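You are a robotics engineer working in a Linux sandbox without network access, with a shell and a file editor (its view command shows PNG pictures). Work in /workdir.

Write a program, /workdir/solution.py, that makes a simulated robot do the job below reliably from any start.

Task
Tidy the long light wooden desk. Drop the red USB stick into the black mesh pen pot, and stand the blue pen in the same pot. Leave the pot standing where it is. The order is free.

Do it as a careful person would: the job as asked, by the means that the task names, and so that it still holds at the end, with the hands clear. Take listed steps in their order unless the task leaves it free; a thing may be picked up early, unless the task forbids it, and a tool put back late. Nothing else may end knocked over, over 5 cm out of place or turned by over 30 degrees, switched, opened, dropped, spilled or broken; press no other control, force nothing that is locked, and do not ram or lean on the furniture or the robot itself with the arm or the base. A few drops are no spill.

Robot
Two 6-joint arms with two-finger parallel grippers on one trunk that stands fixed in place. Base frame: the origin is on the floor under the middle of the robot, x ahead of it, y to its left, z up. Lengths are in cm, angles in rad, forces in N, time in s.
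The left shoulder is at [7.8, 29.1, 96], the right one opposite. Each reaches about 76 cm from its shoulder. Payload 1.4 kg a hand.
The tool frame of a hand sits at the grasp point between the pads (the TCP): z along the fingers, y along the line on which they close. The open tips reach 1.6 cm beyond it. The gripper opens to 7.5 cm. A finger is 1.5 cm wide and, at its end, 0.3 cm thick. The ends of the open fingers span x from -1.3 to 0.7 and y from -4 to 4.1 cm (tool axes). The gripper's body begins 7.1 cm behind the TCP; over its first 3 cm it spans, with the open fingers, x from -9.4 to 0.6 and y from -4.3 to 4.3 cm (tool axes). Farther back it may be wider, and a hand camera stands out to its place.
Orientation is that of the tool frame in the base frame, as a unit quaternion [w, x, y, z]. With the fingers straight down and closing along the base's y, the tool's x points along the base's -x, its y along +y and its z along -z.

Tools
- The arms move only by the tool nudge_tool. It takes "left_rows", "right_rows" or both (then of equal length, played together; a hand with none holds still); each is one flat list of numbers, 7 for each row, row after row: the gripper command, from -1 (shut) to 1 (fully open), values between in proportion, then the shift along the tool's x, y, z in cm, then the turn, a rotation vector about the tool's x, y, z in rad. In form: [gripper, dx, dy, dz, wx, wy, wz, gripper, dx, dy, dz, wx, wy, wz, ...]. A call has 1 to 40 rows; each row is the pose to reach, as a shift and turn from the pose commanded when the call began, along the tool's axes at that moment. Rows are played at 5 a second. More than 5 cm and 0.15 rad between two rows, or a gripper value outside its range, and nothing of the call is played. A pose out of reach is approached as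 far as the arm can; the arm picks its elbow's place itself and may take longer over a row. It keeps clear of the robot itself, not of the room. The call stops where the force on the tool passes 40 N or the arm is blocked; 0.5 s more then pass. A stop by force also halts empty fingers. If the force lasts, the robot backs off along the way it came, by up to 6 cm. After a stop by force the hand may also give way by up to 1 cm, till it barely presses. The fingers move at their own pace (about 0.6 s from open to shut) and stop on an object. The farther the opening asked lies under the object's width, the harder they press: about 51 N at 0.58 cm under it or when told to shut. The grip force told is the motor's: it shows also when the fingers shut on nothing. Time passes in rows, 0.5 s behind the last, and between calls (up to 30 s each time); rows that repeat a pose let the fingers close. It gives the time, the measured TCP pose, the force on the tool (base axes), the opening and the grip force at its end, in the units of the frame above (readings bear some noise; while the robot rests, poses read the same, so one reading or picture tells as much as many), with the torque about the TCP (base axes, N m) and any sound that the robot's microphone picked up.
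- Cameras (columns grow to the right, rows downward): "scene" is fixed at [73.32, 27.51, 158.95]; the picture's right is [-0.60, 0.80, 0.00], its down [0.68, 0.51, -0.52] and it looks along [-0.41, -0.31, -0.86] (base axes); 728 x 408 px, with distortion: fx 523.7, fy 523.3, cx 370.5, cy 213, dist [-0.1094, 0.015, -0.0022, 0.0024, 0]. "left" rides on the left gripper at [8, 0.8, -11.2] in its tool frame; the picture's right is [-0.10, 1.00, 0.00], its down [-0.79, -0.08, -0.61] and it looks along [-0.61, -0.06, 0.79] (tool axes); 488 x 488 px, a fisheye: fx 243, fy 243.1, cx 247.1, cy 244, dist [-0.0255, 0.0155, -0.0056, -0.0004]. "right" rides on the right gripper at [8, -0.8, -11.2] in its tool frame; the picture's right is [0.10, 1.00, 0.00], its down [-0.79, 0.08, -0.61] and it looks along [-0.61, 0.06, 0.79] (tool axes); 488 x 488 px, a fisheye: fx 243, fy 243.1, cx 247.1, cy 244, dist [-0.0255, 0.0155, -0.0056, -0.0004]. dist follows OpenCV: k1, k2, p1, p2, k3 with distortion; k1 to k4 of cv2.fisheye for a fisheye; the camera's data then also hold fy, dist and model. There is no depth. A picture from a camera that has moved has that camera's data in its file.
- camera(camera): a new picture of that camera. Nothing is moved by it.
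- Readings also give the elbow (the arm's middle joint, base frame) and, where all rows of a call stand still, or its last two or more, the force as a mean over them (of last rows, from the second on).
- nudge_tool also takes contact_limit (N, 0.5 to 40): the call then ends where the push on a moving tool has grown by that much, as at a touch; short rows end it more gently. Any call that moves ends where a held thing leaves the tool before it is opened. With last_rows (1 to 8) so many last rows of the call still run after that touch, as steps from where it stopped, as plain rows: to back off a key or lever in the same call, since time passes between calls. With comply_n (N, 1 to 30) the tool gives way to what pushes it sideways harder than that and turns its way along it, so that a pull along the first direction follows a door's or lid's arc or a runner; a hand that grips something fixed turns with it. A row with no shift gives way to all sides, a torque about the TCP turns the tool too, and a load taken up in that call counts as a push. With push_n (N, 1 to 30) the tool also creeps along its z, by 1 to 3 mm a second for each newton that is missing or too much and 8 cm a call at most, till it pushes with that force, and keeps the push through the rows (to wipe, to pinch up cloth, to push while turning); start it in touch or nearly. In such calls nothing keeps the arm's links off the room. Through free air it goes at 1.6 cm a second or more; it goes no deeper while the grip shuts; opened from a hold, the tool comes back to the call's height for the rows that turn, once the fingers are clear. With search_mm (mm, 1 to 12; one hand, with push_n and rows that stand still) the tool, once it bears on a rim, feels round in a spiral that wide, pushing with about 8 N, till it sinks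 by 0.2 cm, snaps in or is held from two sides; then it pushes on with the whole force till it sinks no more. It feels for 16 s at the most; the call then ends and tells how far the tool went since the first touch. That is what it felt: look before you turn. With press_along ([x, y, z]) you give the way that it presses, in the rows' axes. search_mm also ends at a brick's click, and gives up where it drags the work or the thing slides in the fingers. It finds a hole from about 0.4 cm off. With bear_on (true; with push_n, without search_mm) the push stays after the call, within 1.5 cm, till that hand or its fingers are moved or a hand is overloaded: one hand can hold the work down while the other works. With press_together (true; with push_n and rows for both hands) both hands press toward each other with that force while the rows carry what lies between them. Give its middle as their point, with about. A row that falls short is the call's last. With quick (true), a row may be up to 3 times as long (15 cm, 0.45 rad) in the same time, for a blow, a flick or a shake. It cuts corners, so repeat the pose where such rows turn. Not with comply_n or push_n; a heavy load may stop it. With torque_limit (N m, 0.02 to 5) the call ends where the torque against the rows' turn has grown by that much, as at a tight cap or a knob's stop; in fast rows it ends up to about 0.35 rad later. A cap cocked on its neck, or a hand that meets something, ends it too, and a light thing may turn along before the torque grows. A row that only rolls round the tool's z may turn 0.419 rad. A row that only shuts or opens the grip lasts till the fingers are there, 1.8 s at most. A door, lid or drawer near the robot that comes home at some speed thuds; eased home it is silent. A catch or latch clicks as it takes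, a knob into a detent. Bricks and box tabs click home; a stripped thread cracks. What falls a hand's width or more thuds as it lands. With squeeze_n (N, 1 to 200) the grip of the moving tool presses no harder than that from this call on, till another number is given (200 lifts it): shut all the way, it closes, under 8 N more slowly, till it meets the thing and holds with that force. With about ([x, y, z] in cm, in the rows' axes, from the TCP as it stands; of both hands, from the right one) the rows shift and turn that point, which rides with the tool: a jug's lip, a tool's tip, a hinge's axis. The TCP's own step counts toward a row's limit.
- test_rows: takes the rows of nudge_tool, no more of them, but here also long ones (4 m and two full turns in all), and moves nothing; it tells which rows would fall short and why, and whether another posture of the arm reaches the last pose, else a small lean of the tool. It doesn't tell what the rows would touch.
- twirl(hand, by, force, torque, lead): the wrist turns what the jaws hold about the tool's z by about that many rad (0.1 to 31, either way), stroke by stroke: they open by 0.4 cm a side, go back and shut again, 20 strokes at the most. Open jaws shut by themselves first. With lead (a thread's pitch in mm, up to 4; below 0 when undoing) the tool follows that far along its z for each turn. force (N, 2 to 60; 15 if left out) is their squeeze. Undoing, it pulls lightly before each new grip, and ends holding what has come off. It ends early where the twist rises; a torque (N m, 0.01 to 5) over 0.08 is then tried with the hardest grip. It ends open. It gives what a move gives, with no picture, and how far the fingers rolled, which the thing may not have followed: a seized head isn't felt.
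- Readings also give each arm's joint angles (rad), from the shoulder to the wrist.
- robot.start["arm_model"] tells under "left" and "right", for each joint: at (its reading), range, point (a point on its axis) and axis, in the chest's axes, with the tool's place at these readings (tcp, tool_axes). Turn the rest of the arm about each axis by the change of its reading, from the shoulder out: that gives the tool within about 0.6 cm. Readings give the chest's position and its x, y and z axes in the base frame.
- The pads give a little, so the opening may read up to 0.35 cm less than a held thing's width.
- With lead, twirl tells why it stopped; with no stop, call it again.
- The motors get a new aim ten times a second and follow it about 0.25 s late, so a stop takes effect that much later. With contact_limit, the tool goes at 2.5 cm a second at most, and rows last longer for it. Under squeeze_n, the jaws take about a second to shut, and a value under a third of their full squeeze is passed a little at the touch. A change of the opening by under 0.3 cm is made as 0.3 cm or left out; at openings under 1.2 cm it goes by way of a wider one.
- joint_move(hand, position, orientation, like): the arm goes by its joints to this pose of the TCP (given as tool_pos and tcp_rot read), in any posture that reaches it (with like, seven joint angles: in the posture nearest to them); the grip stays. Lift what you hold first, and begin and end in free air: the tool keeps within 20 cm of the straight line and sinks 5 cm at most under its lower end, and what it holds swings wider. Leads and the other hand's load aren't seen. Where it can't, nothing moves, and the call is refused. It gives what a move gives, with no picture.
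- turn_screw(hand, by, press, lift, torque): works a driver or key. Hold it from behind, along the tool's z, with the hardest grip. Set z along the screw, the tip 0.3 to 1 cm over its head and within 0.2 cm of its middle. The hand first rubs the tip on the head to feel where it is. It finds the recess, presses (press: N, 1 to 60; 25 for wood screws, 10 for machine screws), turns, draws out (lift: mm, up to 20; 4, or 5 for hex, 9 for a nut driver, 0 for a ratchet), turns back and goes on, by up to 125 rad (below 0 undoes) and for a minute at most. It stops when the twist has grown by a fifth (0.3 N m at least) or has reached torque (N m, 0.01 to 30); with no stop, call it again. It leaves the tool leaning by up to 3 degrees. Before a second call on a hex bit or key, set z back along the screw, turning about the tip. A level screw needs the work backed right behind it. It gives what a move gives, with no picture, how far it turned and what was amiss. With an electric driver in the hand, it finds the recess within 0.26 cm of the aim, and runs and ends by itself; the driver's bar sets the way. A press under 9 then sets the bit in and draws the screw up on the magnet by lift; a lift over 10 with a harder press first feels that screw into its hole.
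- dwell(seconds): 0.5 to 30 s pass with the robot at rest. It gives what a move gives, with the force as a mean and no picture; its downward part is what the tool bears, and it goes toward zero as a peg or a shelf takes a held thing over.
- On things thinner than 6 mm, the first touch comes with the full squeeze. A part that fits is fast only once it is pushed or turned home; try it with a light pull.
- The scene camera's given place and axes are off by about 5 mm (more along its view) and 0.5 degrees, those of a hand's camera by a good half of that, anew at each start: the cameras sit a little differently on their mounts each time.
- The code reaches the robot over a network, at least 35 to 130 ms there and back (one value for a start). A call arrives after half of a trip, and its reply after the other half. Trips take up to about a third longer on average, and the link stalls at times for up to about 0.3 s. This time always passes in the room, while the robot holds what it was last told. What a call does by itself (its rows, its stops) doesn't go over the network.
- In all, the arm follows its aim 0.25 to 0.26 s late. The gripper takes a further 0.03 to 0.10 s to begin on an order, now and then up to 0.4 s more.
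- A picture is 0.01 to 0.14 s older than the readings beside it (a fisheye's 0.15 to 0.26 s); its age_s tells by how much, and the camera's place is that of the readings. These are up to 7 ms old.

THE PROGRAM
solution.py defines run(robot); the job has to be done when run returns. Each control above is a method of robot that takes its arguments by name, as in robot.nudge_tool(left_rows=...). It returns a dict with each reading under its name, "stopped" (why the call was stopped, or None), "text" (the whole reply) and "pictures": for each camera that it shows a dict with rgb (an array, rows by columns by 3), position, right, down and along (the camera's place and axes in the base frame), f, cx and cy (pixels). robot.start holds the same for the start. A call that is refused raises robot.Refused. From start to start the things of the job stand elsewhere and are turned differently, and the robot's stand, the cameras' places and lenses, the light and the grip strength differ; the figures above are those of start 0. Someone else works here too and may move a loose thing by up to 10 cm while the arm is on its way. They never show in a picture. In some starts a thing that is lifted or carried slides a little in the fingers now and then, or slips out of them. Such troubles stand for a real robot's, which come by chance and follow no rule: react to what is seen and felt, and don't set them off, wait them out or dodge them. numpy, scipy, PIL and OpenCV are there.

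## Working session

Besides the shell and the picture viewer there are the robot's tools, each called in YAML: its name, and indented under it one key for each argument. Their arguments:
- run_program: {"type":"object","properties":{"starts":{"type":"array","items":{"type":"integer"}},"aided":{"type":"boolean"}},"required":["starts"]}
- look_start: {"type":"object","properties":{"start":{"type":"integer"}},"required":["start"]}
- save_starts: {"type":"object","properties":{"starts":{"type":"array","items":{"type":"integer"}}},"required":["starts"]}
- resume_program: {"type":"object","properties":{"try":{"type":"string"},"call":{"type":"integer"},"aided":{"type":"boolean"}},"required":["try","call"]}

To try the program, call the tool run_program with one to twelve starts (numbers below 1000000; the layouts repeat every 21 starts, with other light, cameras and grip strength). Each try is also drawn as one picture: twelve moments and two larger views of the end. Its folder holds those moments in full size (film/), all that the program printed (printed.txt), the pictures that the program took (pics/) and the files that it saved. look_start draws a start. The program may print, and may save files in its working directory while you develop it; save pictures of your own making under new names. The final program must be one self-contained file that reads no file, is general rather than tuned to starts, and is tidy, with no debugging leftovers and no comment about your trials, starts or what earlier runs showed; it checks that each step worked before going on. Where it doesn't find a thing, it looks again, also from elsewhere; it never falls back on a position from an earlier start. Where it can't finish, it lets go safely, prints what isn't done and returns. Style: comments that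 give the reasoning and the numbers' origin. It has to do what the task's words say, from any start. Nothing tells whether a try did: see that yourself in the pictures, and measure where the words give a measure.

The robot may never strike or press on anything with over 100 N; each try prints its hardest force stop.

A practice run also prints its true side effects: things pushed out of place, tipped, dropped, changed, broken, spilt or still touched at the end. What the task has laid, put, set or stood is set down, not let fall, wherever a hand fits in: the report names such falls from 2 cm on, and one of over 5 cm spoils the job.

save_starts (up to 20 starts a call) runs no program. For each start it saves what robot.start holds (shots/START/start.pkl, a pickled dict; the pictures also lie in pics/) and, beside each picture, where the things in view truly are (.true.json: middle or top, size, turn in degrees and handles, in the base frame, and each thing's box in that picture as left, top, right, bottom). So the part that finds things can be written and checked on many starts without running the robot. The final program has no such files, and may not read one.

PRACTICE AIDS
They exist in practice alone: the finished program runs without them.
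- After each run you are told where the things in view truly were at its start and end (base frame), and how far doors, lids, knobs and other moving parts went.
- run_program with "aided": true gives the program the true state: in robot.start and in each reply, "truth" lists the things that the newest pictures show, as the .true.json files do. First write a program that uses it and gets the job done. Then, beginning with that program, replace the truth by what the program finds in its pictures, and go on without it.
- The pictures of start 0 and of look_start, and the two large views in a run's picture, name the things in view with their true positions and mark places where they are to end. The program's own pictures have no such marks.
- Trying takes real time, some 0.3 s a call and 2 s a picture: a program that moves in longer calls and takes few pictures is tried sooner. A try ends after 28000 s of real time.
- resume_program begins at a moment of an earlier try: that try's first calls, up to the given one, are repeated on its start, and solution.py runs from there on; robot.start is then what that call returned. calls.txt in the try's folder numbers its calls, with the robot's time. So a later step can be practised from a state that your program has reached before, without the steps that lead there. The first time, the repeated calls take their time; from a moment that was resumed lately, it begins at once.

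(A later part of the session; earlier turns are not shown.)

```bash
cd /workdir/dev && cat p0_head.py p4_move.py && cat build.sh
```

```text
"""Put the red USB stick into the mesh pen pot and stand the blue pen in it.

Both things are handled alike: find them in the pictures, plan a grip and a way into the pot
that the arm can reach with room to spare, steer the last centimetres by the hand's own camera,
and look afterwards whether it worked. The stick goes first, so that no pen juts out of the pot
while a hand works over it. Units: cm and rad, base frame, unless said otherwise.
"""
from dataclasses import dataclass, replace
from itertools import chain, product

import cv2
import numpy as np
from scipy import ndimage
from scipy.spatial.transform import Rotation

UP = np.array([0.0, 0.0, 1.0])
HANDS = ("left", "right")
CAMERAS = ("scene", *HANDS)
FULL_OPENING, USUAL_OPENING = 7.5, 3.0

# Sizes of the furniture and the things. Where they stand is found anew in the pictures.
DESK_Z = 70.0
LYING_Z = DESK_Z + 0.5  # the middle of the stick or the pen on the desk
POT_RADIUS, POT_HEIGHT, POT_DEPTH = 4.0, 9.8, 9.4
RIM_Z = DESK_Z + POT_HEIGHT


@dataclass(frozen=True)
class Kind:
    """A long thing that lies flat on the desk."""
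    name: str
    length: float
    width: float
    marks: tuple  # from the middle: where its colour begins and ends, and its plug or grip ends


USB = Kind("USB stick", 5.8, 1.8, (-2.9, 1.6, 2.9))
PEN = Kind("pen", 14.2, 1.0, (-6.2, 2.0, 5.4))


@dataclass
class Lying:
    """Where such a thing lies; the axis points to the stick's plug or the pen's point."""
    kind: Kind
    centre: np.ndarray
    axis: np.ndarray

    @property
    def points(self):
        return self.centre + np.outer(np.linspace(-0.5, 0.5, 15) * self.kind.length, self.axis)


@dataclass
class Held:
    """Such a thing in the tool frame; lead points to the end that goes into the pot first."""
    kind: Kind
    centre: np.ndarray
    lead: np.ndarray
    sense: int  # +1 if that end is the plug or the point, else -1
    swing: float  # its angle between the pads, from the tool's x toward z

    @property
    def end(self):
        return self.centre + self.lead * self.kind.length / 2

    @property
    def points(self):
        return self.centre + np.outer(np.linspace(-0.5, 0.5, 7) * self.kind.length, self.lead)

    @property
    def endwise(self):
        """Whether it is held by its two ends."""
        return abs(self.lead[1]) > 0.7


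class Setback(Exception):
    """A step did not work; the job can go on from a fresh look."""


def unit(v):
    return v / np.maximum(np.linalg.norm(v, axis=-1, keepdims=True), 1e-9)


def dot(a, b):
    return np.sum(a * b, axis=-1)


def apart(a, b):
    """Level distance."""
    return np.linalg.norm((a - b)[..., :2], axis=-1)


def heading(angle):
    """Level unit vector(s) at that angle from the base's x."""
    return np.stack([np.cos(angle), np.sin(angle), np.zeros_like(angle)], axis=-1)


def turned(axis, angle):
    """Rotation matrix (or matrices) about the named coordinate axis."""
    angle = np.asarray(angle, float)
    return Rotation.from_euler(axis, angle.reshape(-1, 1)).as_matrix().reshape(*angle.shape, 3, 3)


def tool_axes(azimuth, pitch, side=0.0):
    """Fingers down with the tool's x along the azimuth, then swung toward that x by pitch and
    about the azimuth's line by side. A positive pitch raises the camera and lowers the body."""
    return turned("z", azimuth) @ turned("x", np.pi + np.asarray(side)) @ turned("y", pitch)


def to_base(pos, axes, points):
    """Tool-frame points in the base frame, for one pose or many."""
    return pos[..., None, :] + points @ np.swapaxes(axes, -1, -2)


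def grid(*values):
    """All combinations of the values, as one flat array for each."""
    return [g.ravel() for g in np.meshgrid(*values, indexing="ij")]


def all_round(step):
    """Angles round the circle, step degrees apart."""
    return np.radians(np.arange(0, 360, step))


# ------------------------------------------------------------------ moving

class Link:
    """The robot, with its newest readings."""

    def __init__(self, robot):
        self.robot = robot
        self.reading = robot.start
        self.wood = {camera: wood_tone(robot.start["pictures"][camera]) for camera in CAMERAS}

    def nudge(self, hand, rows, squeeze):
        try:
            self.reading = self.robot.nudge_tool(**{hand + "_rows": rows}, squeeze_n=squeeze)
        except self.robot.Refused as refusal:
            raise Setback(f"a move was refused ({refusal})") from refusal

    def picture(self, camera, reply=None):
        """A new picture, or the one in an earlier reply."""
        reply = reply or self.robot.camera(camera=camera)
        return View(reply["pictures"][camera], self.wood[camera])


class Arm:
    """One arm. Rows count from the commanded pose, which the robot does not report, so it is
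    tracked here as aim; the soft joints leave the tool up to a centimetre from it."""

    GENTLE, FIRM = 6.0, 200.0  # squeezes in N: under 8 the fingers close slowly, 200 is no limit

    def __init__(self, link, hand):
        self.link, self.hand = link, hand
        start = link.robot.start
        self.linkage = Linkage(start["arm_model"][hand], np.array(start["chest position"]))
        self.aim = self.pose
        self.opening = self.width
        self.bad_postures = []

    @property
    def pose(self):
        w, x, y, z = self.link.reading[self.hand + "_tcp_rot"]
        return (np.array(self.link.reading[self.hand + "_tool_pos"], float),
                Rotation.from_quat([x, y, z, w]).as_matrix())

    @property
    def width(self):
        return self.link.reading[self.hand + "_width"]

    @property
    def holds(self):
        """Shut on nothing, the fingers read under 0.2 cm; on the pen or a stick, 0.7 at least."""
        return self.opening == 0 and self.width > 0.5

    @property
    def upward_force(self):
        return self.link.reading[self.hand + "_contact_force"][2]

    @property
    def angles(self):
        """Of the measured pose, or the nearest in reach: the model's arm may be a little short."""
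        pos, axes = self.pose
        nearer = pos + np.outer(np.arange(0, 3, 0.2), unit(self.linkage.foot - pos))
        angles = self.linkage.inverse(nearer, np.broadcast_to(axes, (len(nearer), 3, 3)))
        return angles[np.argmax(~np.isnan(angles).any(axis=1))]

    def look(self):
        return self.link.picture(self.hand)

    def hindered(self, why):
        """A setback for which the arm's posture may be to blame."""
        self.bad_postures.append(self.angles)
        return Setback(why)

    def play(self, positions, axes, squeeze=FIRM):
        """Pass through these poses, one a row."""
        gripper = float(np.clip(2 * self.opening / FULL_OPENING - 1, -1, 1))
        while len(positions):
            pos, frame = self.aim
            turns = Rotation.from_matrix(frame.T @ axes).as_rotvec()
            # Rotation vectors grow unevenly toward half a turn, so a long turn takes two calls.
            count = min([40, len(positions), *np.flatnonzero(np.linalg.norm(turns, axis=1) > 2.0)])
            rows = np.column_stack([np.full(len(turns), gripper), (positions - pos) @ frame, turns])
            self.link.nudge(self.hand, rows[:count].ravel().tolist(), squeeze)
            self.aim = positions[count - 1], axes[count - 1]
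            positions, axes = positions[count:], axes[count:]
            stopped = self.link.reading["stopped"]
            if stopped or np.linalg.norm(self.pose[0] - self.aim[0]) > 3.5:
                self.aim = self.pose  # a stop or a row that falls short resets the commanded pose
                if "left the tool" in str(stopped):
                    raise Setback("it slipped out of the fingers")
                raise self.hindered(f"the {self.hand} arm did not get through its move ({stopped})")

    def glide(self, pose_at, pace):
        """Follow pose_at(0..1), easing in and out, at up to pace cm and 0.1 rad a row."""
        fine = np.linspace(0, 1, 60)
        positions, axes = pose_at(fine)
        turns = Rotation.from_matrix(np.swapaxes(axes[:-1], 1, 2) @ axes[1:]).magnitude()
        rows = np.maximum(np.linalg.norm(np.diff(positions, axis=0), axis=1) / pace, turns / 0.1)
        spent = np.concatenate([[0], np.cumsum(rows + 1e-9)])
        count = int(np.ceil(1.3 * spent[-1]))
        t = np.arange(1, count + 1) / count
        eased = t - 0.3 * np.sin(2 * np.pi * t) / (2 * np.pi)
        self.play(*pose_at(np.interp(eased * spent[-1], spent, fine)))

    def shift(self, by, axes=None, pace=2.0):
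        """Move the aim along a straight line, turning to the given axes on the way."""
        start, frame = self.aim
        turn = np.zeros(3) if axes is None else Rotation.from_matrix(frame.T @ axes).as_rotvec()
        self.glide(lambda t: (start + np.outer(t, by),
                              frame @ Rotation.from_rotvec(np.outer(t, turn)).as_matrix()), pace)

    def steer(self, pos, axes=None, within=np.inf, pace=2.0):
        """Bring the measured position there, moving the aim by what is missing, and correct it
        until the level error is within the bound; friction allows about 0.2 cm."""
        for _ in range(4):
            self.shift(pos - self.pose[0], axes, pace)
            miss = pos - self.pose[0]
            if np.hypot(*miss[:2]) < within and abs(miss[2]) < 2 * within:
                return

    def travel(self, room, goal, load=None):
        """Go to the goal's angles by joint moves, through higher poses if that gives more room."""
        start = self.linkage.inverse(*self.aim)
        if np.isnan(start).any():
            start = self.angles

        def raised(angles, by):
            pos, axes, _ = self.linkage.forward(angles)
            return self.linkage.inverse(pos + by * UP, axes)

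        def along(stops, t):
            return np.column_stack([np.interp(t, np.linspace(0, 1, len(stops)), joint)
                                    for joint in np.transpose(stops)])

        def costs(stops):
            return room.cost(along(stops, np.linspace(0, 1, 12 * len(stops))[1:]), load)

        def rating(stops):
            """The mean tells ways apart whose worst moment is their common start or goal."""
            each = costs(stops)
            return each.max() + 3 * each.mean() + 0.1 * len(stops)

        ways = [[start, goal], [start, resting(self.hand), goal]]
        for by in (4.0, 8.0, 14.0):
            ways += [[start, raised((start + goal) / 2, by), goal],
                     [start, raised(start, by), raised(goal, by), goal]]
        way = min(ways, key=rating)
        # An arm that already stands too near something may still move away from it.
        if costs(way).max() >= FORBIDDEN + room.cost(start, load):
            self.bad_postures.append(goal)
            raise Setback(f"there is no clear way for the {self.hand} arm")
        self.glide(lambda t: self.linkage.forward(along(way, t))[:2], pace=3.5)

    def set_opening(self, opening, squeeze=FIRM):
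        """Move the fingers only; four still rows give them time to arrive."""
        self.opening = opening
        self.play(np.array([self.aim[0]] * 4), np.array([self.aim[1]] * 4), squeeze)

    def close(self, span):
        """Shut on a thing that wide: gently at first, so that it is not flicked. A hand that is
        tilted sideways would lift its lower finger off the desk, and is aimed that much lower."""
        rise = abs(self.aim[1][2, 1]) * (self.opening - span) / 2
        if rise > 0.3:  # a smaller one is taken up by the push with which it rests on the desk
            self.shift(-rise * UP)
        self.set_opening(0.0, self.GENTLE)
        self.set_opening(0.0)

    def sink(self, lowest):
        """Go down in steps until something stops the hand, or to the lowest height.

        Joint friction swamps a light force, but the height tells: two steps of 0.4 cm that the
        hand does not follow are a touch of some 5 N. A folded arm is so much stiffer that one
        such step shows plainly in the force."""
        stalls = 0
        for _ in range(10):
            height, push = self.pose[0][2], self.upward_force
            if height < lowest:
                return
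            self.shift(-0.4 * UP)
            stalls = stalls + 1 if height - self.pose[0][2] < 0.1 else 0
            if stalls == 2 or (stalls == 1 and self.upward_force > push + 5.0):
                return

    def touch_down(self, expected_z):
        """Rest the fingertips on the desk. Heights are read to some millimetres, and tilted open
        fingers touch up to 0.7 cm early."""
        above = self.pose[0][2] - expected_z
        if above > 1.0:
            self.shift((0.5 - above) * UP, pace=0.8)
        self.sink(expected_z - 0.8)
        if self.pose[0][2] > expected_z + 1.5:
            raise self.hindered("the hand did not get down to the desk")
#!/bin/sh
cd /workdir/dev
cat p0_head.py p1_vision.py p2_arm.py p3_plan.py > vis.py; cp vis.py lib.py
cat vis.py p4_move.py p5_job.py > final.py
if [ "$1" = final ]; then cp final.py ../solution.py; else cat final.py harness.py > ../solution.py; fi
python -m pyflakes final.py 2>/dev/null; python -c "import final"
```

```bash
cd /workdir/dev && cat p1_vision.py
```

```text
# ------------------------------------------------------------------ seeing

CELL = 0.3  # of the desk's map, which covers all that the arms reach
TOP_X, TOP_Y = np.meshgrid(np.arange(0, 100, CELL), np.arange(-70, 70, CELL), indexing="ij")
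TOP = np.stack([TOP_X, TOP_Y, np.full_like(TOP_X, LYING_Z)], axis=-1)
RING = heading(all_round(9))


def ramp(value, low, high):
    return np.clip((value - low) / (high - low), 0, 1)


def log_tone(picture):
    return np.log(cv2.GaussianBlur(np.float32(picture["rgb"]), (0, 0), 0.8) + 5)


def wood_tone(picture):
    """The desk's tone, from a picture of which it fills a tenth at least. Whatever the colour cast,
    the wood is the yellowest large surface: its log ratio of green to blue is 0.2 over grey's."""
    tone = log_tone(picture).reshape(-1, 3)
    lit = tone[tone[:, 1] > np.percentile(tone[:, 1], 90) - 1.1]  # dark pixels are mostly grain
    yellow = lit[:, 1] - lit[:, 2]
    return np.median(lit[yellow > np.percentile(yellow, 95) - 0.12], axis=0)


class View:
    """A picture with its camera. Colours are taken as log ratios to the desk's wood, which
    removes the camera's own brightness and colour cast."""

    def __init__(self, picture, wood):
        self.position = np.array(picture["position"], float)
        self.axes = np.column_stack([picture[name] for name in ("right", "down", "along")])
        self.focal = np.array([picture["f"], picture["fy"]])
        self.middle = np.array([picture["cx"], picture["cy"]])
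        self.dist, self.fisheye = picture["dist"], picture["model"] == "fisheye"
        tone = log_tone(picture) - wood
        r, g, b = np.moveaxis(tone, -1, 0)
        surely_wood = (abs(r - b) < 0.1) & (abs(r - g) < 0.07) & (g > -0.7)
        if surely_wood.any():  # the exposure changes from picture to picture
            r, g, b = np.moveaxis(tone - np.median(tone[surely_wood], axis=0), -1, 0)
        self.light = (r + g + b) / 3
        self.wood = np.float32((abs(r - b) < 0.16) & (abs(r - g) < 0.1) & (self.light > -0.7))
        # Red is about 0.9 redder than wood, blue 1.0 bluer. Both are dark in the other channels,
        # which tells them from the pink box and the bluish floor.
        self.colour = {USB: ramp(r - g, 0.25, 0.65) * ramp(-g, 0.1, 0.4),
                       PEN: ramp(b - r, 0.35, 0.8) * ramp(-r, 0.15, 0.5)}
        # The pen's grip is black; the plug mirrors the room and is only known to differ from wood.
        nearby = cv2.GaussianBlur(self.light * self.wood, (0, 0), 12) / (
            cv2.GaussianBlur(self.wood, (0, 0), 12) + 1e-3)
        odd = np.maximum(ramp(abs(self.light - nearby), 0.15, 0.5), ramp(abs(b - r), 0.1, 0.3))
        self.tail = {USB: odd * (1 - self.colour[USB]),
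                     PEN: ramp(-self.light, 0.3, 0.7) * (1 - self.colour[PEN])}

    def project(self, points):
        """Pixels (column, row) of these points; -1 for those outside the lens's field."""
        x, y, z = np.moveaxis((points - self.position) @ self.axes, -1, 0)
        off_axis = np.hypot(x, y) + 1e-9
        angle = np.arctan2(off_axis, z)
        k = self.dist
        if self.fisheye:
            gain = angle * np.polyval([k[3], k[2], k[1], k[0], 1], angle ** 2) / off_axis
            u, v = x * gain, y * gain
        else:
            x, y = x / np.maximum(z, 1), y / np.maximum(z, 1)
            square = x * x + y * y
            gain = np.polyval([k[4], k[1], k[0], 1], square)
            u = x * gain + 2 * k[2] * x * y + k[3] * (square + 2 * x * x)
            v = y * gain + 2 * k[3] * x * y + k[2] * (square + 2 * y * y)
        pixels = np.stack([u, v], axis=-1) * self.focal + self.middle
        return np.where(angle[..., None] < (1.12 if self.fisheye else 0.8), pixels, -1.0)

    def sample(self, image, points, outside=0.0):
        """The image's values where these points show."""
        column, row = np.moveaxis(self.project(points), -1, 0)
        return ndimage.map_coordinates(image, [row, column], order=1, cval=outside)


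def climb(match, candidates, step):
    """The best match near the candidates: keep the best few, scatter new ones about them and
    narrow the scatter. Returns its parameters and its score."""
    noise = np.random.default_rng(0)
    for narrowing in 0.75 ** np.arange(10):
        best = candidates[np.argsort(-match(candidates))[:25]]
        near = np.repeat(best, 16, axis=0)
        candidates = np.vstack([best, near + narrowing * step * noise.normal(size=near.shape)])
    scores = match(candidates)
    return candidates[np.argmax(scores)], scores.max()


def pot_match(view, poses):
    """How well pots in these poses (rim centre, tilt along x and y) match, from 0 to 3: the shares
    of the rim that show as a dark band, of the walls as an outline, of the foot as a dark disc."""
    centre = poses[:, None, :3]
    up = unit(np.column_stack([poses[:, 3:], np.ones(len(poses))]))[:, None]
    outward = RING - up * dot(RING, up)[..., None]

    def circle(drop, radius):
        points = centre - drop * up + radius * outward
        return points, unit(np.cross(points - view.position, np.cross(up, outward)))

    def light(points, across, *offsets):
        return [view.sample(view.light, points + d * across, np.nan) for d in offsets]

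    def share(contrast, full):
        return np.nan_to_num(np.tanh(np.maximum(contrast, 0) / full)).mean(axis=1)

    inner, band, outer = light(*circle(0.35, POT_RADIUS - 0.1), -0.65, 0, 0.65)  # it is 0.7 cm high
    rim = share(np.minimum(inner, outer) - band, 0.4)

    sight = centre - view.position
    sight -= up * dot(sight, up)[..., None]
    sine = np.minimum(POT_RADIUS / np.linalg.norm(sight, axis=-1, keepdims=True), 1)
    sides = np.repeat([-1, 1], 12)[:, None] * np.cross(up, unit(sight))
    grazed = np.sqrt(1 - sine ** 2) * sides - sine * unit(sight)
    drops = np.tile(np.linspace(0.3, 8.5, 12), 2)[:, None]
    inner, outer = light(centre - drops * up + (POT_RADIUS - 0.1) * grazed, grazed, -0.2, 0.3)
    walls = share(outer - inner, 0.4)

    edge, across = circle(POT_HEIGHT - 0.25, POT_RADIUS)
    inner, outer = light(edge, across, -0.4, 0.4)
    foot = share((outer - inner) * ramp(-inner, 0.4, 0.7), 0.45)
    on_desk = ramp(view.sample(view.wood, edge + 1.5 * across).mean(axis=1), 0, 0.15)
    return rim + walls + foot * on_desk


POT_SEEN = 1.5  # half of the full match; other dark things imitate one of its three parts at most
POT_WHOLE = 2.0  # takes all three parts; a half hidden pot can be placed centimetres off


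def find_pot(view):
    """The rim's centre, searched for all over the desk, or None."""
    x, y = grid(np.arange(10, 85.0), np.arange(-55, 55.0))
    poses = np.column_stack([x, y, np.tile([RIM_Z, 0, 0], (len(x), 1))])
    best, score = climb(lambda p: pot_match(view, p), poses, np.array([0.5, 0.5, 0, 0, 0]))
    return best[:3] if score > POT_SEEN else None


def fit_pot(view, guess, spread=5.0, least=POT_SEEN):
    """The rim's centre as a hand's camera shows it near the guess, or None. The hand's readings
    are off by some degrees, so height and tilt are fitted too, held lightly to the guess. The
    usual spread also finds a pot that has been moved by 10 cm."""
    scale = np.array([spread, spread, min(spread, 1.5), 0.06, 0.06])
    start = np.array([*guess, 0, 0])

    def match(poses):
        return pot_match(view, poses) - 0.01 * np.sum(((poses - start) / scale) ** 2, axis=1)

    poses = start + scale * np.random.default_rng(0).normal(size=(12000, 5))
    best, score = climb(match, poses, np.array([0.5, 0.5, 0.5, 0.04, 0.04]))
    return best[:3] if score > least else None


def thing_match(view, kind, centres, axes):
    """Up to 1, how well sticks or pens in these places match: their colour on the body and not
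    round it, then the plug or grip, which also tells which way they point."""
    def mean(image, begin, end, *offsets):
        along = np.linspace(begin, end, int(3 * (end - begin)) + 3)[:, None]
        points = centres[:, None] + along * axes[:, None]
        across = unit(np.cross(axes[:, None], points - view.position))
        return np.mean([view.sample(image, points + side * d * across).mean(axis=1)
                        for d in offsets for side in (-1, 1)], axis=0)

    begin, end, tail_end = kind.marks
    colour, tail, half = view.colour[kind], view.tail[kind], kind.width / 2
    body = (mean(colour, begin, end, 0.2 * half, 0.7 * half)
            - 0.7 * mean(colour, begin, end, half + 0.2, half + 0.8)
            - 0.35 * (mean(colour, begin - 1.5, begin, 0.2) + mean(colour, end, end + 1.5, 0.2)))
    ending = mean(tail, tail_end - 1.2, tail_end, 0.25) - mean(tail, tail_end, tail_end + 1.2, 0.3)
    return 0.8 * body + 0.2 * ending


# The least match that counts. Blur or the pot's mesh thin the colour of a thing to about half.
THING_CLEAR, THING_FAINT = 0.45, 0.3


def find_lying(view, kind):
    """The thing lying flat on the desk, or None. The search starts from the narrow patches of its
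    colour that have some wood round them, in the picture laid flat."""
    narrow = ndimage.white_tophat(view.sample(view.colour[kind], TOP), 11) > 0.4  # under 3.3 cm
    on_desk = ndimage.uniform_filter(view.sample(view.wood, TOP), 33) > 0.15  # within 5 cm
    seeds = TOP[narrow & on_desk]
    if not len(seeds):
        return None
    seeds = seeds[::len(seeds) // 150 + 1]
    index, angle = grid(np.arange(len(seeds)), all_round(10))

    def placed(poses):
        axes = heading(poses[..., 3])
        return poses[..., :3] - axes * np.mean(kind.marks[:2]), axes

    best, score = climb(lambda poses: thing_match(view, kind, *placed(poses)),
                        np.column_stack([seeds[index], angle]), np.array([0.5, 0.5, 0, 0.1]))
    close = np.linalg.norm(best[:3] - view.position) < 45
    return Lying(kind, *placed(best)) if score > (THING_CLEAR if close else THING_FAINT) else None


def pen_in_hand(view, pose, held):
    """The held pen as the hand's camera shows it now, or None. It may have slid along itself or
    swung about the pads; sideways only the camera's mounting leaves it some play."""
    pos, axes = pose
    reach = dot(held.centre, held.lead)
    pads = held.centre - held.lead * reach
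    usual, most = np.array([[0.7, 0.06, 0.3, 0.04], [2.5, 0.8, 0.5, 0.1]])

    def placed(changes):
        slide, swing, side, skew = changes.T
        lead = turned("z", skew) @ turned("y", swing) @ held.lead
        return pads + (reach + slide)[:, None] * lead + np.outer(side, [0, 1, 0]), lead

    def match(changes):
        centre, lead = placed(changes)
        return (thing_match(view, PEN, pos + centre @ axes.T, held.sense * lead @ axes.T)
                - 0.01 * np.log1p((changes / usual) ** 2).sum(axis=1))

    guesses = most * np.random.default_rng(0).uniform(-1, 1, (6000, 4))
    best, score = climb(match, guesses, 0.15 * most)
    (centre,), (lead,) = placed(best[None])
    swing = np.arctan2(lead[2], lead[0])
    return Held(PEN, centre, lead, held.sense, swing) if score > THING_CLEAR else None


def seen_in_pot(view, kind, rim):
    """Whether the thing shows inside the pot that has this rim: the stick as red on the floor,
    the pen as standing on the floor (or on the stick) and leaning on the rim."""
    floor = rim - POT_DEPTH * UP
    if kind is USB:
        x, y = grid(*[np.arange(-3.6, 3.7, 0.2)] * 2)
        spots = floor + np.column_stack([x, y, np.full(len(x), 0.7)])
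        red = view.sample(view.colour[USB], spots[np.hypot(x, y) < POT_RADIUS - 0.3])
        return red.sum() * 0.2 ** 2 > 1.0  # cm2; seen on edge through the mesh it shows twice that

    def match(stands):
        foot_angle, top_angle, height, sense = stands.T
        foot = floor + 3.2 * heading(foot_angle) + np.outer(np.clip(height, 0, 2), UP)
        rising = unit(rim + 3.2 * heading(top_angle) - foot)
        return thing_match(view, PEN, foot + rising * PEN.length / 2, sense[:, None] * rising)

    stands = np.column_stack(grid(all_round(10), all_round(10), [0.2, 1.2], [1, -1]))
    return climb(match, stands, np.array([0.1, 0.1, 0.3, 0]))[1] > THING_FAINT


class Desk:
    """Where the pictures have shown bare wood, kept as level distances from each cell.

    Large gaps in the wood, and all that lies behind it as seen from the robot, are clutter of
    unknown height. So are the bays between them that a 40 cm disc does not fit into: a screen
    overhangs its foot, and the hands' cameras see the wood beneath it."""

    def __init__(self, views, pot):
        def distance_to(cells):
            return ndimage.distance_transform_edt(~cells) * CELL

        wood, specks = apart(TOP, pot) < POT_RADIUS + 2, np.zeros(TOP_X.shape, bool)
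        for view in views:
            # A hand's misread tilt shifts far things too much for a map.
            near = np.linalg.norm(TOP - view.position, axis=-1) < (70 if view.fisheye else np.inf)
            shown = near & (view.sample(view.wood, TOP) > 0.5)
            wood |= shown
            if not view.fisheye:  # small things vanish when the views are joined
                holes = ndimage.binary_closing(shown, iterations=6) & ~shown
                specks |= ndimage.binary_opening(holes)
        labels = ndimage.label(ndimage.binary_opening(wood, iterations=3))[0]
        wood = labels == np.argmax(np.bincount(labels.ravel(), weights=labels.ravel() > 0))
        gaps = np.maximum.accumulate(wood, axis=0) & ~wood & (TOP_X > 20)  # the beam hides the rest
        cores = distance_to(~gaps) > 2.5  # of gaps over 5 cm wide
        self.to_clutter = 20.0 - distance_to(distance_to(cores) > 20.0 + 2.5)  # below 0 inside it
        self.to_edge = distance_to(~ndimage.binary_fill_holes(wood))
        self.to_speck = distance_to(specks | ~wood)

    @staticmethod
    def read(field, points):
        cells = np.moveaxis(points[..., :2] - TOP[0, 0, :2], -1, 0) / CELL
        return ndimage.map_coordinates(field, cells, order=0, mode="nearest")
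```

```bash
cd /workdir/dev && cat p2_arm.py p3_plan.py
```

```text
# ------------------------------------------------------------------ the arms' geometry

class Linkage:
    """Closed-form kinematics of one arm, sized from the robot's own arm model.

    The arm turns about the vertical, bends three times in that plane, then yaws and rolls at the
    wrist. Its angles are kept as (turn, shoulder, elbow, wrist pitch, yaw, roll), each measured
    from the straight link before it.
    """

    def __init__(self, model, chest):
        moving = [i for i, (low, high) in enumerate(model["range"]) if high > low]
        point = np.array(model["point"])[moving] + chest
        axis = np.array(model["axis"])[moving]
        pos, axes = np.array(model["tcp"]) + chest, np.array(model["tool_axes"]).T
        wrist = point[4] + axis[4] * dot(point[5] - point[4], axis[4])  # where yaw and roll cross
        self.foot = np.array([point[0, 0], point[0, 1], point[1, 2]])
        self.offset = np.linalg.norm(point[1] - self.foot)
        self.lengths = np.linalg.norm(np.diff([*point[1:4], wrist], axis=0), axis=1)
        self.wrist_in_tool = (wrist - pos) @ axes
        angles = self.inverse(pos, axes)
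        across = np.cross(UP, heading(angles[0]))
        own_axis = [UP, across, across, across, -heading(angles[0]), axes[:, 2]]
        sense = np.sign(dot(axis, np.array(own_axis)))
        travel = np.array(model["range"])[moving] - np.array(model["at"])[moving, None]
        self.low, self.high = np.sort(angles[:, None] + sense[:, None] * travel, axis=1).T

    def inverse(self, pos, axes):
        """Angles of the elbow-up posture; NaN where the pose is out of reach."""
        upper, fore, hand = self.lengths
        wrist = pos + axes @ self.wrist_in_tool - self.foot
        turn = np.arctan2(wrist[..., 1], wrist[..., 0])
        out = heading(turn)
        x, z = axes[..., 0], axes[..., 2]
        yaw = np.arcsin(np.clip(dot(z, np.cross(UP, out)), -1, 1))
        pitch = np.arctan2(dot(z, out), z[..., 2]) % (2 * np.pi)
        unrolled = np.cos(pitch)[..., None] * out - np.sin(pitch)[..., None] * UP
        roll = np.arctan2(dot(x, np.cross(z, unrolled)), dot(x, unrolled))
        r = dot(wrist, out) - self.offset - hand * np.sin(pitch)
        h = wrist[..., 2] - hand * np.cos(pitch)
        with np.errstate(invalid="ignore"):
            elbow = np.arccos((r * r + h * h - upper ** 2 - fore ** 2) / (2 * upper * fore))
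        shoulder = np.arctan2(r, h) - np.arctan2(fore * np.sin(elbow), upper + fore * np.cos(elbow))
        return np.stack([turn, shoulder, elbow, pitch - shoulder - elbow, yaw, roll], axis=-1)

    def forward(self, angles):
        """Tool position and axes, and the places of shoulder, elbow, wrist joint and yaw motor."""
        out = heading(angles[..., 0])
        pitch = np.cumsum(angles[..., 1:4], axis=-1)[..., None]
        along = np.sin(pitch) * out[..., None, :] + np.cos(pitch) * UP
        shoulder = self.foot + self.offset * out
        ends = shoulder[..., None, :] + np.cumsum(along * self.lengths[:, None], axis=-2)
        elbow, joint, wrist = np.moveaxis(ends, -2, 0)
        yaw, roll = angles[..., 4, None], angles[..., 5, None]
        across = np.cross(UP, out)
        unrolled = np.cross(across, along[..., 2, :])
        z = np.cos(yaw) * along[..., 2, :] + np.sin(yaw) * across
        x = np.cos(roll) * unrolled + np.sin(roll) * np.cross(z, unrolled)
        axes = np.stack([x, np.cross(z, x), z], axis=-1)
        motor = wrist - 6.5 * unrolled  # it stands out along the yaw axis, opposite the camera
        return wrist - axes @ self.wrist_in_tool, axes, (shoulder, elbow, joint, motor)

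    def slack(self, angles):
        """Distance to the nearest joint stop or to the straight elbow; -1 if out of reach."""
        room = np.minimum(angles - self.low, self.high - angles).min(axis=-1)
        return np.nan_to_num(np.minimum(room, 0.5 * (angles[..., 2] - 0.15)), nan=-1.0)

    def spheres(self, angles, opening=USUAL_OPENING):
        """Centres of the spheres that stand for hand and arm, in the order of RADII."""
        pos, axes, (shoulder, elbow, joint, motor) = self.forward(angles)
        links = [motor, *np.linspace(joint, elbow, 4)[:-1], *np.linspace(elbow, shoulder, 4),
                 shoulder - 6 * UP]
        hand = HAND[:, :3] + np.multiply.outer(opening, SPREAD)
        return np.concatenate([to_base(pos, axes, hand), np.stack(links, axis=-2)], axis=-2)


def hand_spheres():
    """Spheres (x, y, z, radius; tool frame) round the shut hand, from its data and its pictures:
    each finger is a wedge, straight on the camera's side, that thickens from 0.3 to 2.4 cm."""
    fingers = []
    for t in np.linspace(0, 1, 7):
        radius = 0.25 + 1.0 * t
        for y in (radius, -radius):
            fingers.append([0.7 - 0.6 * radius, y, 1.35 - 7.0 * t, radius])
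            fingers.append([-0.8 - 7.5 * t, y, 1.35 - 7.3 * t, radius])
    body = [[x, y, -8.5, 2.0] for x in (-7.8, -4.4, -1.0) for y in (-3.2, 0, 3.2)]
    motors = [[-4.35, 0, z, 3.2] for z in (-12, -15.5, -19)]
    camera = [[8.7, 0, -12, 2.4], [4.5, 0, -12, 1.4], [1.5, 0, -12, 1.4]]
    return np.array(fingers + body + motors + camera)


HAND = hand_spheres()
RADII = np.concatenate([HAND[:, 3], [4.0, 4.5, 4.0, 4.0, 5.0, 4.0, 4.0, 5.0, 4.5]])
FINGERS = np.arange(len(RADII)) < 28
SPREAD = np.outer(np.sign(HAND[:, 1]) * FINGERS[:len(HAND)], [0, 0.5, 0])  # for each cm of opening
OUTBOARD = np.arange(len(RADII)) < len(HAND) + 4  # all that lies beyond the elbow


def box_distance(points, low, high):
    beyond = np.maximum(np.array(low) - points, points - np.array(high))
    return np.linalg.norm(np.maximum(beyond, 0), axis=-1) + np.minimum(beyond.max(axis=-1), 0)


def trunk_distance(points):
    """To the robot's own stand: the beam that carries the arms, its column and the mast."""
    beam = box_distance(points, (-7, -43, 80), (16.5, 43, 86.5))
    column = box_distance(points, (-7, -7, 0), (7, 7, 80))
    return np.minimum(np.minimum(beam, column), np.hypot(points[..., 0], points[..., 1]) - 3)


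def pot_distance(points, pot, hollow=False):
    """To the pot as a solid cylinder, or to its 0.3 cm wall alone."""
    radial = apart(points, pot) - POT_RADIUS
    if hollow:
        radial = np.maximum(radial, -radial - 0.3)
    above = points[..., 2] - RIM_Z
    return (np.hypot(np.maximum(radial, 0), np.maximum(above, 0))
            + np.minimum(np.maximum(radial, above), 0))


FORBIDDEN = 100.0


def shortfall(have, want, least):
    """Cost of a margin: 0 from want on, 1 at least, and FORBIDDEN below that."""
    return (np.maximum(want - have, 0) / (want - least)) ** 2 + FORBIDDEN * (have < least)


@dataclass
class Surroundings:
    """Rates postures of one arm by their room to all that it must not touch."""
    linkage: Linkage
    other_arm: np.ndarray  # its spheres
    pot: np.ndarray  # None, like the desk, until it has been found
    desk: Desk
    bad_postures: list  # in which something went wrong; others are preferred from then on

    def cost(self, angles, load=None, at_pot=False, opening=USUAL_OPENING):
        """load: tool-frame points of a carried thing. at_pot: the fingers may enter the pot.

        The wanted margins cover the arm's lag and its 2 to 6 degrees of misreading."""
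        angles = np.atleast_2d(angles)
        slack = self.linkage.slack(angles)
        total = shortfall(slack, 0.25, 0.04) + FORBIDDEN * (slack < 0)
        ok = slack >= 0
        if not ok.any():
            return total
        every = self.linkage.spheres(angles[ok], np.broadcast_to(opening, ok.shape)[ok])
        spheres, radii, fingers = every[:, OUTBOARD], RADII[OUTBOARD], FINGERS[OUTBOARD]

        def least(distance, part=slice(None)):
            return (distance - radii)[:, part].min(axis=1)

        def gap(points, sizes):
            return (np.linalg.norm(spheres[:, :, None] - points, axis=-1) - sizes).min(axis=2)

        cost = shortfall(least(spheres[..., 2] - DESK_Z, ~fingers), 3.5, 1.3)
        cost += shortfall(least(trunk_distance(spheres)), 3.5, 0.8)
        cost += shortfall(least(gap(self.other_arm[~FINGERS], RADII[~FINGERS]), ~fingers), 8.0, 3.0)
        own = gap(every[:, None, -4:], RADII[-4:])  # the upper arm and shoulder
        cost += shortfall(least(own, slice(len(HAND))), 3.0, 0.5)
        if self.desk is not None:
            to_pot = pot_distance(spheres, self.pot, hollow=at_pot)
            cost += shortfall(least(to_pot, ~fingers), 3.0, 0.9)
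            cost += shortfall(least(to_pot, fingers), *((1.2, 0.4) if at_pot else (2.5, 0.6)))
            # The clutter's outline is rough, so it warns early but never forbids.
            to_clutter = least(Desk.read(self.desk.to_clutter, spheres))
            cost += (np.clip(7.0 - to_clutter, 0, 9.0) / 3.0) ** 2
        if load is not None:
            carried = to_base(*self.linkage.forward(angles[ok])[:2], load)
            cost += shortfall(trunk_distance(carried).min(axis=1), 4.0, 1.5)
            cost += shortfall(pot_distance(carried, self.pot).min(axis=1), 2.5, 1.0)
        for bad in self.bad_postures:
            cost += np.exp(-np.sum((angles[ok] - bad) ** 2, axis=1) / 0.4 ** 2)
        total[ok] += cost
        return total

    def worst(self, positions, axes, **options):
        """For each candidate the highest cost among its positions, all with the same axes."""
        costs = [self.cost(self.linkage.inverse(pos, axes), **options) for pos in positions]
        return np.max(costs, axis=0)


# ------------------------------------------------------------------ planning

HIGH, LOW = 12.0, 2.5  # heights over the grip from which the hand looks; HIGH clears the pot's rim
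PITCHES = np.radians(np.arange(-45, 21, 5))  # beyond 20 degrees the gripper's body meets the desk
CAMERA_IN_TOOL = np.array([8.0, 0.0, -11.2])
TIP_CORNERS = np.array([[x, y, 1.6] for x in (-0.9, 0.7) for y in (-0.9, 0.9)])


@dataclass
class Grip:
    """A way to take a lying thing (or arrays of such ways), told so that it can follow a better
    sighting of the thing.

    The stick is held by its red body. The pen is held near one end, so that the other can reach
    the pot's floor with the fingers still over the rim: just behind the 1.7 cm metal point or
    the 0.9 cm button. Its long part lies on the camera's side, where the fingers are flat."""
    lead: np.ndarray  # roughly the way along the thing that the tool's x points
    pitch: float = 0.0
    side: float = 0.0
    skew: float = 0.0  # about the vertical; by a right angle, the stick is taken by its ends
    slide: float = 0.0  # from the usual place to hold, along lead

    @property
    def endwise(self):
        return np.abs(self.skew) > np.radians(45)

    @property
    def turn(self):
        """By how much the closing fingers turn the thing."""
        return np.where(self.endwise, 0.0, self.skew)

    def sense(self, lying):
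        return np.sign(dot(self.lead, lying.axis))

    def span(self, kind):
        return np.where(self.endwise, kind.length, kind.width)

    def opening(self, kind):
        """1.1 cm a side for aiming errors, and what a skew takes from fingers 2.2 cm deep."""
        taken = self.span(kind) / np.cos(self.turn) + 2 * 2.2 * np.abs(np.tan(self.turn))
        return np.minimum(taken + 2 * 1.1, FULL_OPENING)

    def pose(self, lying):
        """The pose in which the fingertips rest on the desk, either side of the place to hold."""
        sense = self.sense(lying)
        lead = sense[..., None] * lying.axis
        if lying.kind is PEN:  # being turned pushes it outward, so it is then held farther in
            from_end = self.slide + np.where(sense > 0, 2.2, 2.5)
            along = (from_end - PEN.length / 2) * np.cos(self.turn)
        else:
            along = np.where(self.endwise, 0.0, -0.5 * sense)
        spot = lying.centre + lead * along[..., None]
        axes = tool_axes(np.arctan2(lead[..., 1], lead[..., 0]) + self.skew, self.pitch, self.side)
        height = DESK_Z - to_base(np.zeros(3), axes, TIP_CORNERS)[..., 2].min(axis=-1)
        fingers = axes[..., 2]
        return spot + fingers * ((height - LYING_Z) / fingers[..., 2])[..., None], axes

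    def held(self, lying):
        """How the thing sits in the fingers once they have closed and turned it."""
        pos, axes = replace(self, skew=self.skew - self.turn).pose(lying)
        sense = self.sense(lying)
        centre, lead = (lying.centre - pos) @ axes, sense * lying.axis @ axes
        return Held(lying.kind, centre, lead, sense, self.pitch)


def descent_cost(room, pos, axes, opening=USUAL_OPENING):
    way_down = [pos + height * UP for height in (HIGH, HIGH / 2, LOW, 0)]
    return room.worst(way_down, axes, opening=opening)


def grip_cost(room, grip, lying):
    """Of coming down and closing. Skewed fingers swing the thing round as they close, and a pen's
    far end then strikes hard enough to knock the pot away. So it must not swing toward the pot to
    within 3 cm of it, even if it overshoots by half."""
    pos, axes = grip.pose(lying)
    swung = [to_base(pos, turned("z", share * grip.turn), lying.points - pos[..., None, :])
             for share in (0, 0.5, 1, 1.5)]
    gaps = pot_distance(np.array(swung), room.pot).min(axis=-1)
    strikes = gaps.min(axis=0) < np.minimum(gaps[0] - 0.1, 3.0)
    return descent_cost(room, pos, axes, grip.opening(lying.kind)) + FORBIDDEN * strikes


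def plan_lift(room, pos, axes, held):
    """Where the lift ends: straight above, or a little aside if the thing would brush the rim."""
    aside = np.vstack([np.zeros(3), 2.5 * heading(all_round(30))])
    ways = aside + HIGH * UP
    cost = room.worst([pos + share * ways for share in (0.7, 0.85, 1)], axes, load=held.points)
    return pos + ways[np.argmin(cost + 0.3 * aside.any(axis=1))]


def way_in(held, rim, axes):
    """TCP positions with these axes: over the pot, part way in, and where to let go."""
    lead = axes @ held.lead
    if held.kind is PEN:
        def end_at(depth):
            """The pen's end that deep, with the part that is in the pot centred in it."""
            return rim + 0.5 * depth * (lead / -lead[..., 2:] - UP) - axes @ held.end

        return rim + 3.0 * UP - axes @ held.end, end_at(4.0), end_at(POT_DEPTH - 0.4)
    # The stick is let go in the mouth, where it cannot miss and the fingers are still clear.
    level = rim - axes @ held.centre
    hang = np.abs(lead[..., 2:]) * USB.length / 2
    return [level + height * UP for height in (hang + 4, hang + 2, np.maximum(hang - 1, 0.3))]


def pot_look(held, rim, axes):
    """The pose before the way in from which the hand's camera sees the whole pot. Its view is free
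    from 20 degrees short of the fingers' direction to 20 beyond, so the hand stands back until
    the pot's middle is well inside that, with the fingers 65 degrees from the vertical at most."""
    tilt = np.arccos(np.clip(-axes[..., 2, 2], -1, 1))
    capped = np.minimum(tilt, np.radians(65))
    axes = axes @ turned("y", tilt - capped)
    pos = way_in(held, rim, axes)[0] + (3.0 if held.kind is USB else 0.0) * UP
    backward = unit(np.cross(UP, axes[..., 1]))
    camera = pos + axes @ CAMERA_IN_TOOL - (rim - POT_HEIGHT / 2 * UP)
    least, most = (camera[..., 2] * np.tan(capped + np.radians(sight)) - dot(camera, backward)
                   for sight in (-10, 5))
    return pos + backward * np.clip(0, least, most)[..., None], axes


def plan_drop(room, held):
    """The best tool axes with which to bring the held thing into the pot, and their cost."""
    if held.kind is PEN:
        # Leaning, the pen is let go near the way it will rest and the hand need not lie so flat;
        # 15 degrees still leave 2 cm to the wall at floor and rim.
        azimuth, lean = grid(all_round(15), np.radians([5, 10, 15, 20]))
        pitch = held.swing + lean - np.pi / 2
        liking = ((lean - np.radians(15)) / np.radians(20)) ** 2
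    else:
        # The steeper the stick hangs, the more room it has in the mouth.
        azimuth, pitch = grid(all_round(15), np.radians(np.arange(-50, 1, 10)))
        liking = 0.5 * np.cos(held.swing - pitch) ** 2 + (pitch + np.radians(30)) ** 2
    axes = tool_axes(azimuth, pitch)
    look, look_axes = pot_look(held, room.pot, axes)
    over, part, last = way_in(held, room.pot, axes)
    cost = liking + room.worst([part, last], axes, at_pot=True) + np.maximum(
        room.worst([look], look_axes, load=held.points), room.worst([over], axes, load=held.points))
    # An unbent wrist is read most truly.
    cost += 0.15 * np.nan_to_num(room.linkage.inverse(last, axes)[:, 4:] ** 2).sum(axis=1)
    cost += FORBIDDEN * held.endwise  # lying across, the stick barely fits the mouth
    return axes[np.argmin(cost)], cost.min()


def plan_grip(rooms, lying):
    """The hand and its cheapest grip. One from which the thing has no way into the pot still
    serves to lay it down in a handier place, and is rated as such a detour."""
    detour = 4.0
    sides, skews, slides = np.arange(-24, 25, 6), [0, -20, 20, -40, 40], [0.0]
    if lying.kind is PEN:
        slides += [4.8, 9.6]  # its middle and its other end
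    else:
        skews += [-90, 90]
    sense, *ways = grid([1, -1], PITCHES, np.radians(sides), np.radians(skews), slides)
    every = Grip(np.outer(sense, lying.axis), *ways)
    # Upright fingers get the most pad on a thing under 1 cm high. Tilted sideways by 18 degrees,
    # the upper one barely reaches past its middle; by 24 it may pass over it, so that comes last.
    # For the pen a little pitch is worth its price: the hand lies that much less flat at the pot.
    liked = np.radians(10 if lying.kind is PEN else 0)
    liking = (((every.pitch - liked) / np.radians(30)) ** 2
              + np.interp(abs(every.side), np.radians([0, 6, 12, 18, 24]), [0, 0.2, 0.8, 3.5, 7.0])
              + np.interp(abs(every.skew), np.radians([0, 20, 40, 90]), [0, 1.8, 5.0, 3.0])
              + FORBIDDEN * (every.endwise & (every.side != 0)))
    choices = []
    for hand, room in rooms.items():
        cost = liking + grip_cost(room, every, lying)
        for pitch, slide in product(PITCHES, slides):  # the way in depends on these alone
            i = np.argmin(np.where((every.pitch == pitch) & (every.slide == slide), cost, np.inf))
            if cost[i] < FORBIDDEN:
                grip = Grip(every.lead[i], *(way[i] for way in ways))
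                onward = detour if slide else min(plan_drop(room, grip.held(lying))[1], detour)
                choices.append((cost[i] + onward, hand, grip))
    if not choices:
        raise Setback("no hand has room to take it")
    return min(choices, key=lambda choice: choice[0])[1:]


def plan_lay_down(rooms, hand, held):
    """The pose in which this hand lays its load on bare wood, handy for the hand that has the
    best way into the pot."""
    x, y, angle = grid(np.arange(20, 61.0, 4), np.arange(-32, 33.0, 4), all_round(30))
    places = Lying(held.kind, np.column_stack([x, y, np.full(len(x), LYING_Z)]), heading(angle))
    room = rooms[hand]
    pitch = np.clip(held.swing, PITCHES[0], PITCHES[-1])
    pos, axes = Grip(held.sense * places.axis, pitch).pose(places)
    covered = to_base(pos, axes, held.points)
    to_speck, to_edge, to_clutter = (Desk.read(field, covered).min(axis=1) for field in (
        room.desk.to_speck, room.desk.to_edge, room.desk.to_clutter))
    to_trunk = trunk_distance(covered + 12.0 * UP).min(axis=1)  # at the beam's height
    # With 15 cm all round, it can still be taken if someone moves it by 10 cm.
    cost = (descent_cost(room, pos, axes) + shortfall(to_speck, 5.0, 2.5)
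            + shortfall(pot_distance(covered, room.pot).min(axis=1), 10.0, 3.0)
            + (np.maximum(15.0 - np.min([to_edge, to_clutter, to_trunk], axis=0), 0) / 7.0) ** 2)
    anywhere = Lying(held.kind, places.centre[0], places.axis[0])
    well_held = Grip(anywhere.axis).held(anywhere)
    taker = min(rooms.values(), key=lambda each: plan_drop(each, well_held)[1])
    laid = Lying(held.kind, covered.mean(axis=1), places.axis)
    retake = [descent_cost(taker, *Grip(way * laid.axis).pose(laid)) for way in (1, -1)]
    cost += np.minimum(np.min(retake, axis=0), 10.0)  # out of its reach, a second detour will do
    best = np.argmin(cost)
    if cost[best] >= FORBIDDEN:
        raise Setback("there is no room to lay it down")
    return pos[best], axes[best]


def plan_look(room, spot, earlier):
    """Arm angles for a close look at the spot, and their cost. It is put 22 cm ahead of the
    fingers: they do not hide it there, and they stay above a pen that stands in the pot. The camera
    keeps 30 cm from its earlier places if it can, which changes the line of sight by 50 degrees."""
    azimuth, pitch = grid(all_round(30), np.radians([-30, -15, 0, 15]))
    axes = tool_axes(azimuth, pitch)
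    pos = spot - 22.0 * axes[..., 2]
    angles = room.linkage.inverse(pos, axes)
    cost = room.cost(angles) + 0.15 * np.nan_to_num(angles[:, 4:] ** 2).sum(axis=1)
    for place in earlier:
        cost += 3.0 * ramp(-np.linalg.norm(pos + axes @ CAMERA_IN_TOOL - place, axis=1), -30.0, 0)
    return angles[np.argmin(cost)], cost.min()


def resting(hand):
    """Arm angles for resting: folded back in front of its shoulder, well over the desk and out of
    the other arm's way, with the camera toward the middle of the desk."""
    inward = -1 if hand == "left" else 1
    return np.array([0.05 * inward, -0.3, 1.8, 1.3, 0.2 * inward, -0.3 * inward])
```

```bash
cd /workdir/dev && cat harness.py t_close.py; ls /workdir /workdir/dev; ls /workdir/tries 2>/dev/null | tail -5
```

```text
import pickle as _pickle, traceback as _tb, sys as _sys
class _Rec:
    def __init__(s, robot):
        s._r=robot; s.start=robot.start; s.Refused=robot.Refused; s.log=[]; s.tag=''; s.last=robot.start
        s.moves=[]; s.truth={}; s._t(robot.start)
        for c,p in robot.start['pictures'].items(): s._p(c,p,'start')
    def _t(s,r):
        for t in r.get('truth',[]) or []: s.truth[t['name']]=t
    def _p(s,c,p,tag):
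        s.log.append(dict(tag=tag,cam=c,pic=p,truth=dict(s.truth),reading={k:v for k,v in s.last.items() if k not in('pictures','text','truth')}))
    def camera(s,camera):
        r=s._r.camera(camera=camera); s._t(r)
        f=_sys._getframe(1); names=[]
        while f and len(names)<5: names.append(f.f_code.co_name); f=f.f_back
        s._p(camera,r['pictures'][camera],s.tag or '<'.join(names[1:])); return r
    def __getattr__(s,n):
        def call(**k):
            r=getattr(s._r,n)(**k); s._t(r)
            if 'left_tool_pos' in r: s.last=r
            f=_sys._getframe(1); names=[]
            while f and len(names)<8: names.append(f.f_code.co_name); f=f.f_back
            s.moves.append(('<'.join(x for x in names if x not in('nudge','play','glide','run','put_in_pot')),list(k)[0][:-5],{a:b for a,b in r.items() if a not in('pictures','text','truth')}))
            x=r['text'].split('chest axes')[-1].split('\n',1)[1:]
            if x and x[0].strip() and 'so far' not in x[0]: print('   [robot]',r.get('time'),x[0].strip()[:200])
            return r
        return call
_scores=[]; _climb=climb; _cur=[None]
def climb(*a):
    b,sc=_climb(*a); f=_sys._getframe(1); n=[]
    while f and len(n)<3: n.append(f.f_code.co_name); f=f.f_back
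    k=_sys._getframe(1).f_locals.get('kind')
    _scores.append(('<'.join(n),k.name if k else '',float(sc),len(_cur[0].log)-1,b.tolist())); return b,sc
_run=run
def run(robot):
    rec=_cur[0]=_Rec(robot)
    try: _run(rec)
    finally: _pickle.dump(rec.log,open('log.pkl','wb')); _pickle.dump((_scores,rec.moves),open('scores.pkl','wb'))
import pickle,glob,sys,os,numpy as np,base,data,cv2
from final import *
from geo import load
A=[];ims=[];K=[];keep=[]
for d in sorted(sum((glob.glob('/workdir/runs/'+p) for p in ['01[5-8]*','02[0256]*','046*']),[])):
    if not os.path.exists(d+'/scores.pkl'): continue
    S,M=pickle.load(open(d+'/scores.pkl','rb')); L=pickle.load(open(d+'/log.pkl','rb'))
    T=np.array(load(int(d.split('start')[-1])%21)[1]['scene']['pen pot']['centre'])
    for j,(n,k,s,i,b) in enumerate(S):
        if n.startswith('fit_pot<place') and S[j-1][0].startswith('pen_in_hand'):
            far=np.array(S[j-2][4][:3]); e=L[i]; p,R=base.pose(e['reading'],e['cam']); f=unit(R[:,2]*[1,1,0]); sd=np.cross(UP,f)
            A.append((np.degrees(np.arccos(-R[2,2])),s,(np.array(b[:3])-T)@f,(far-T)@f,(np.array(b[:3])-T)@sd,(far-T)@sd,e['pic']['position'][2]))
            keep.append((d[-12:],e,far,T,L[0:3],A[-1]))
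            if A[-1][0]>78 and len(ims)<12:
                im=data.bright(e['pic']['rgb'])[:244]; cv2.putText(im,f'{d[-12:]} {A[-1][0]:.0f} s{s:.1f} {A[-1][2]:.1f}',(5,235),0,.55,(0,255,255),1); ims.append(im)
    z=None;st=[]
    for n,h,r in M+[('',"left",None)]:
        if 'sink<place' in n: st.append(round(z-r[h+'_tool_pos'][2],2))
        elif st: K.append(st); st=[]
        if r: z=r[h+'_tool_pos'][2]
A=np.array(A); pickle.dump(keep,open('close.pkl','wb')); print(len(A))
for lo,hi in ((0,62),(62,68),(68,73),(73,78),(78,83),(83,120)):
    m=(A[:,0]>=lo)&(A[:,0]<hi)
    if m.any(): print('tilt',lo,hi,m.sum(),'score %.2f..%.2f'%(A[m,1].min(),np.median(A[m,1])),'along: close %.1f+-%.1f far %.1f+-%.1f'%(A[m,2].mean(),A[m,2].std(),A[m,3].mean(),A[m,3].std()),'side: close %.1f far %.1f'%(A[m,4].std(),A[m,5].std()),'cam z %.1f'%A[m,6].mean())
print(A[A[:,0]>73].round(1))
data.tile(ims,3,'/tmp/close.png')
print('sinks',len(K),'lengths',np.bincount([len(k) for k in K])); print('first step pct',np.percentile([k[0] for k in K],[1,5,25,50]))
for k in K:
    if len(k)>5 or k[0]<.2: print(k)
/workdir:
__pycache__
dev
pics
runs
shots
solution.py
start0
tbl.py

/workdir/dev:
aided_job.py
base.py
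bench1.py
build.sh
cast.pkl
cast2.pkl
close.pkl
data.py
err.py
final.py
geo.py
harness.py
inject1.py
inject2.py
inject3.py
inject4.py
inject5.py
lib.py
margins.py
moved_a.txt
moves.py
none.pkl
none_b.txt
old
p0_head.py
p1_vision.py
p2_arm.py
p3_plan.py
p4_move.py
p5_job.py
partial.pkl
push_a.txt
sheet.py
shim.py
stub.py
t_411.py
t_411b.py
t_cast.py
t_cast2.py
t_cast3.py
t_cast4.py
t_close.py
t_cone.py
t_desk.py
t_drift.py
t_drift2.py
t_flat.py
t_hand.py
t_in.py
t_lying.py
t_map.py
t_moved.py
t_new.py
t_none.py
t_part.py
t_partial.py
t_plan.py
t_pot.py
t_pot2.py
t_pot3.py
t_pot4.py
t_prof.py
t_push.py
t_push2.py
t_push3.py
t_refind.py
t_rel.py
t_rel2.py
t_slide.py
t_touch.py
t_tv.py
t_votes.py
t_wood.py
trace.py
tri.py
vis.py
```

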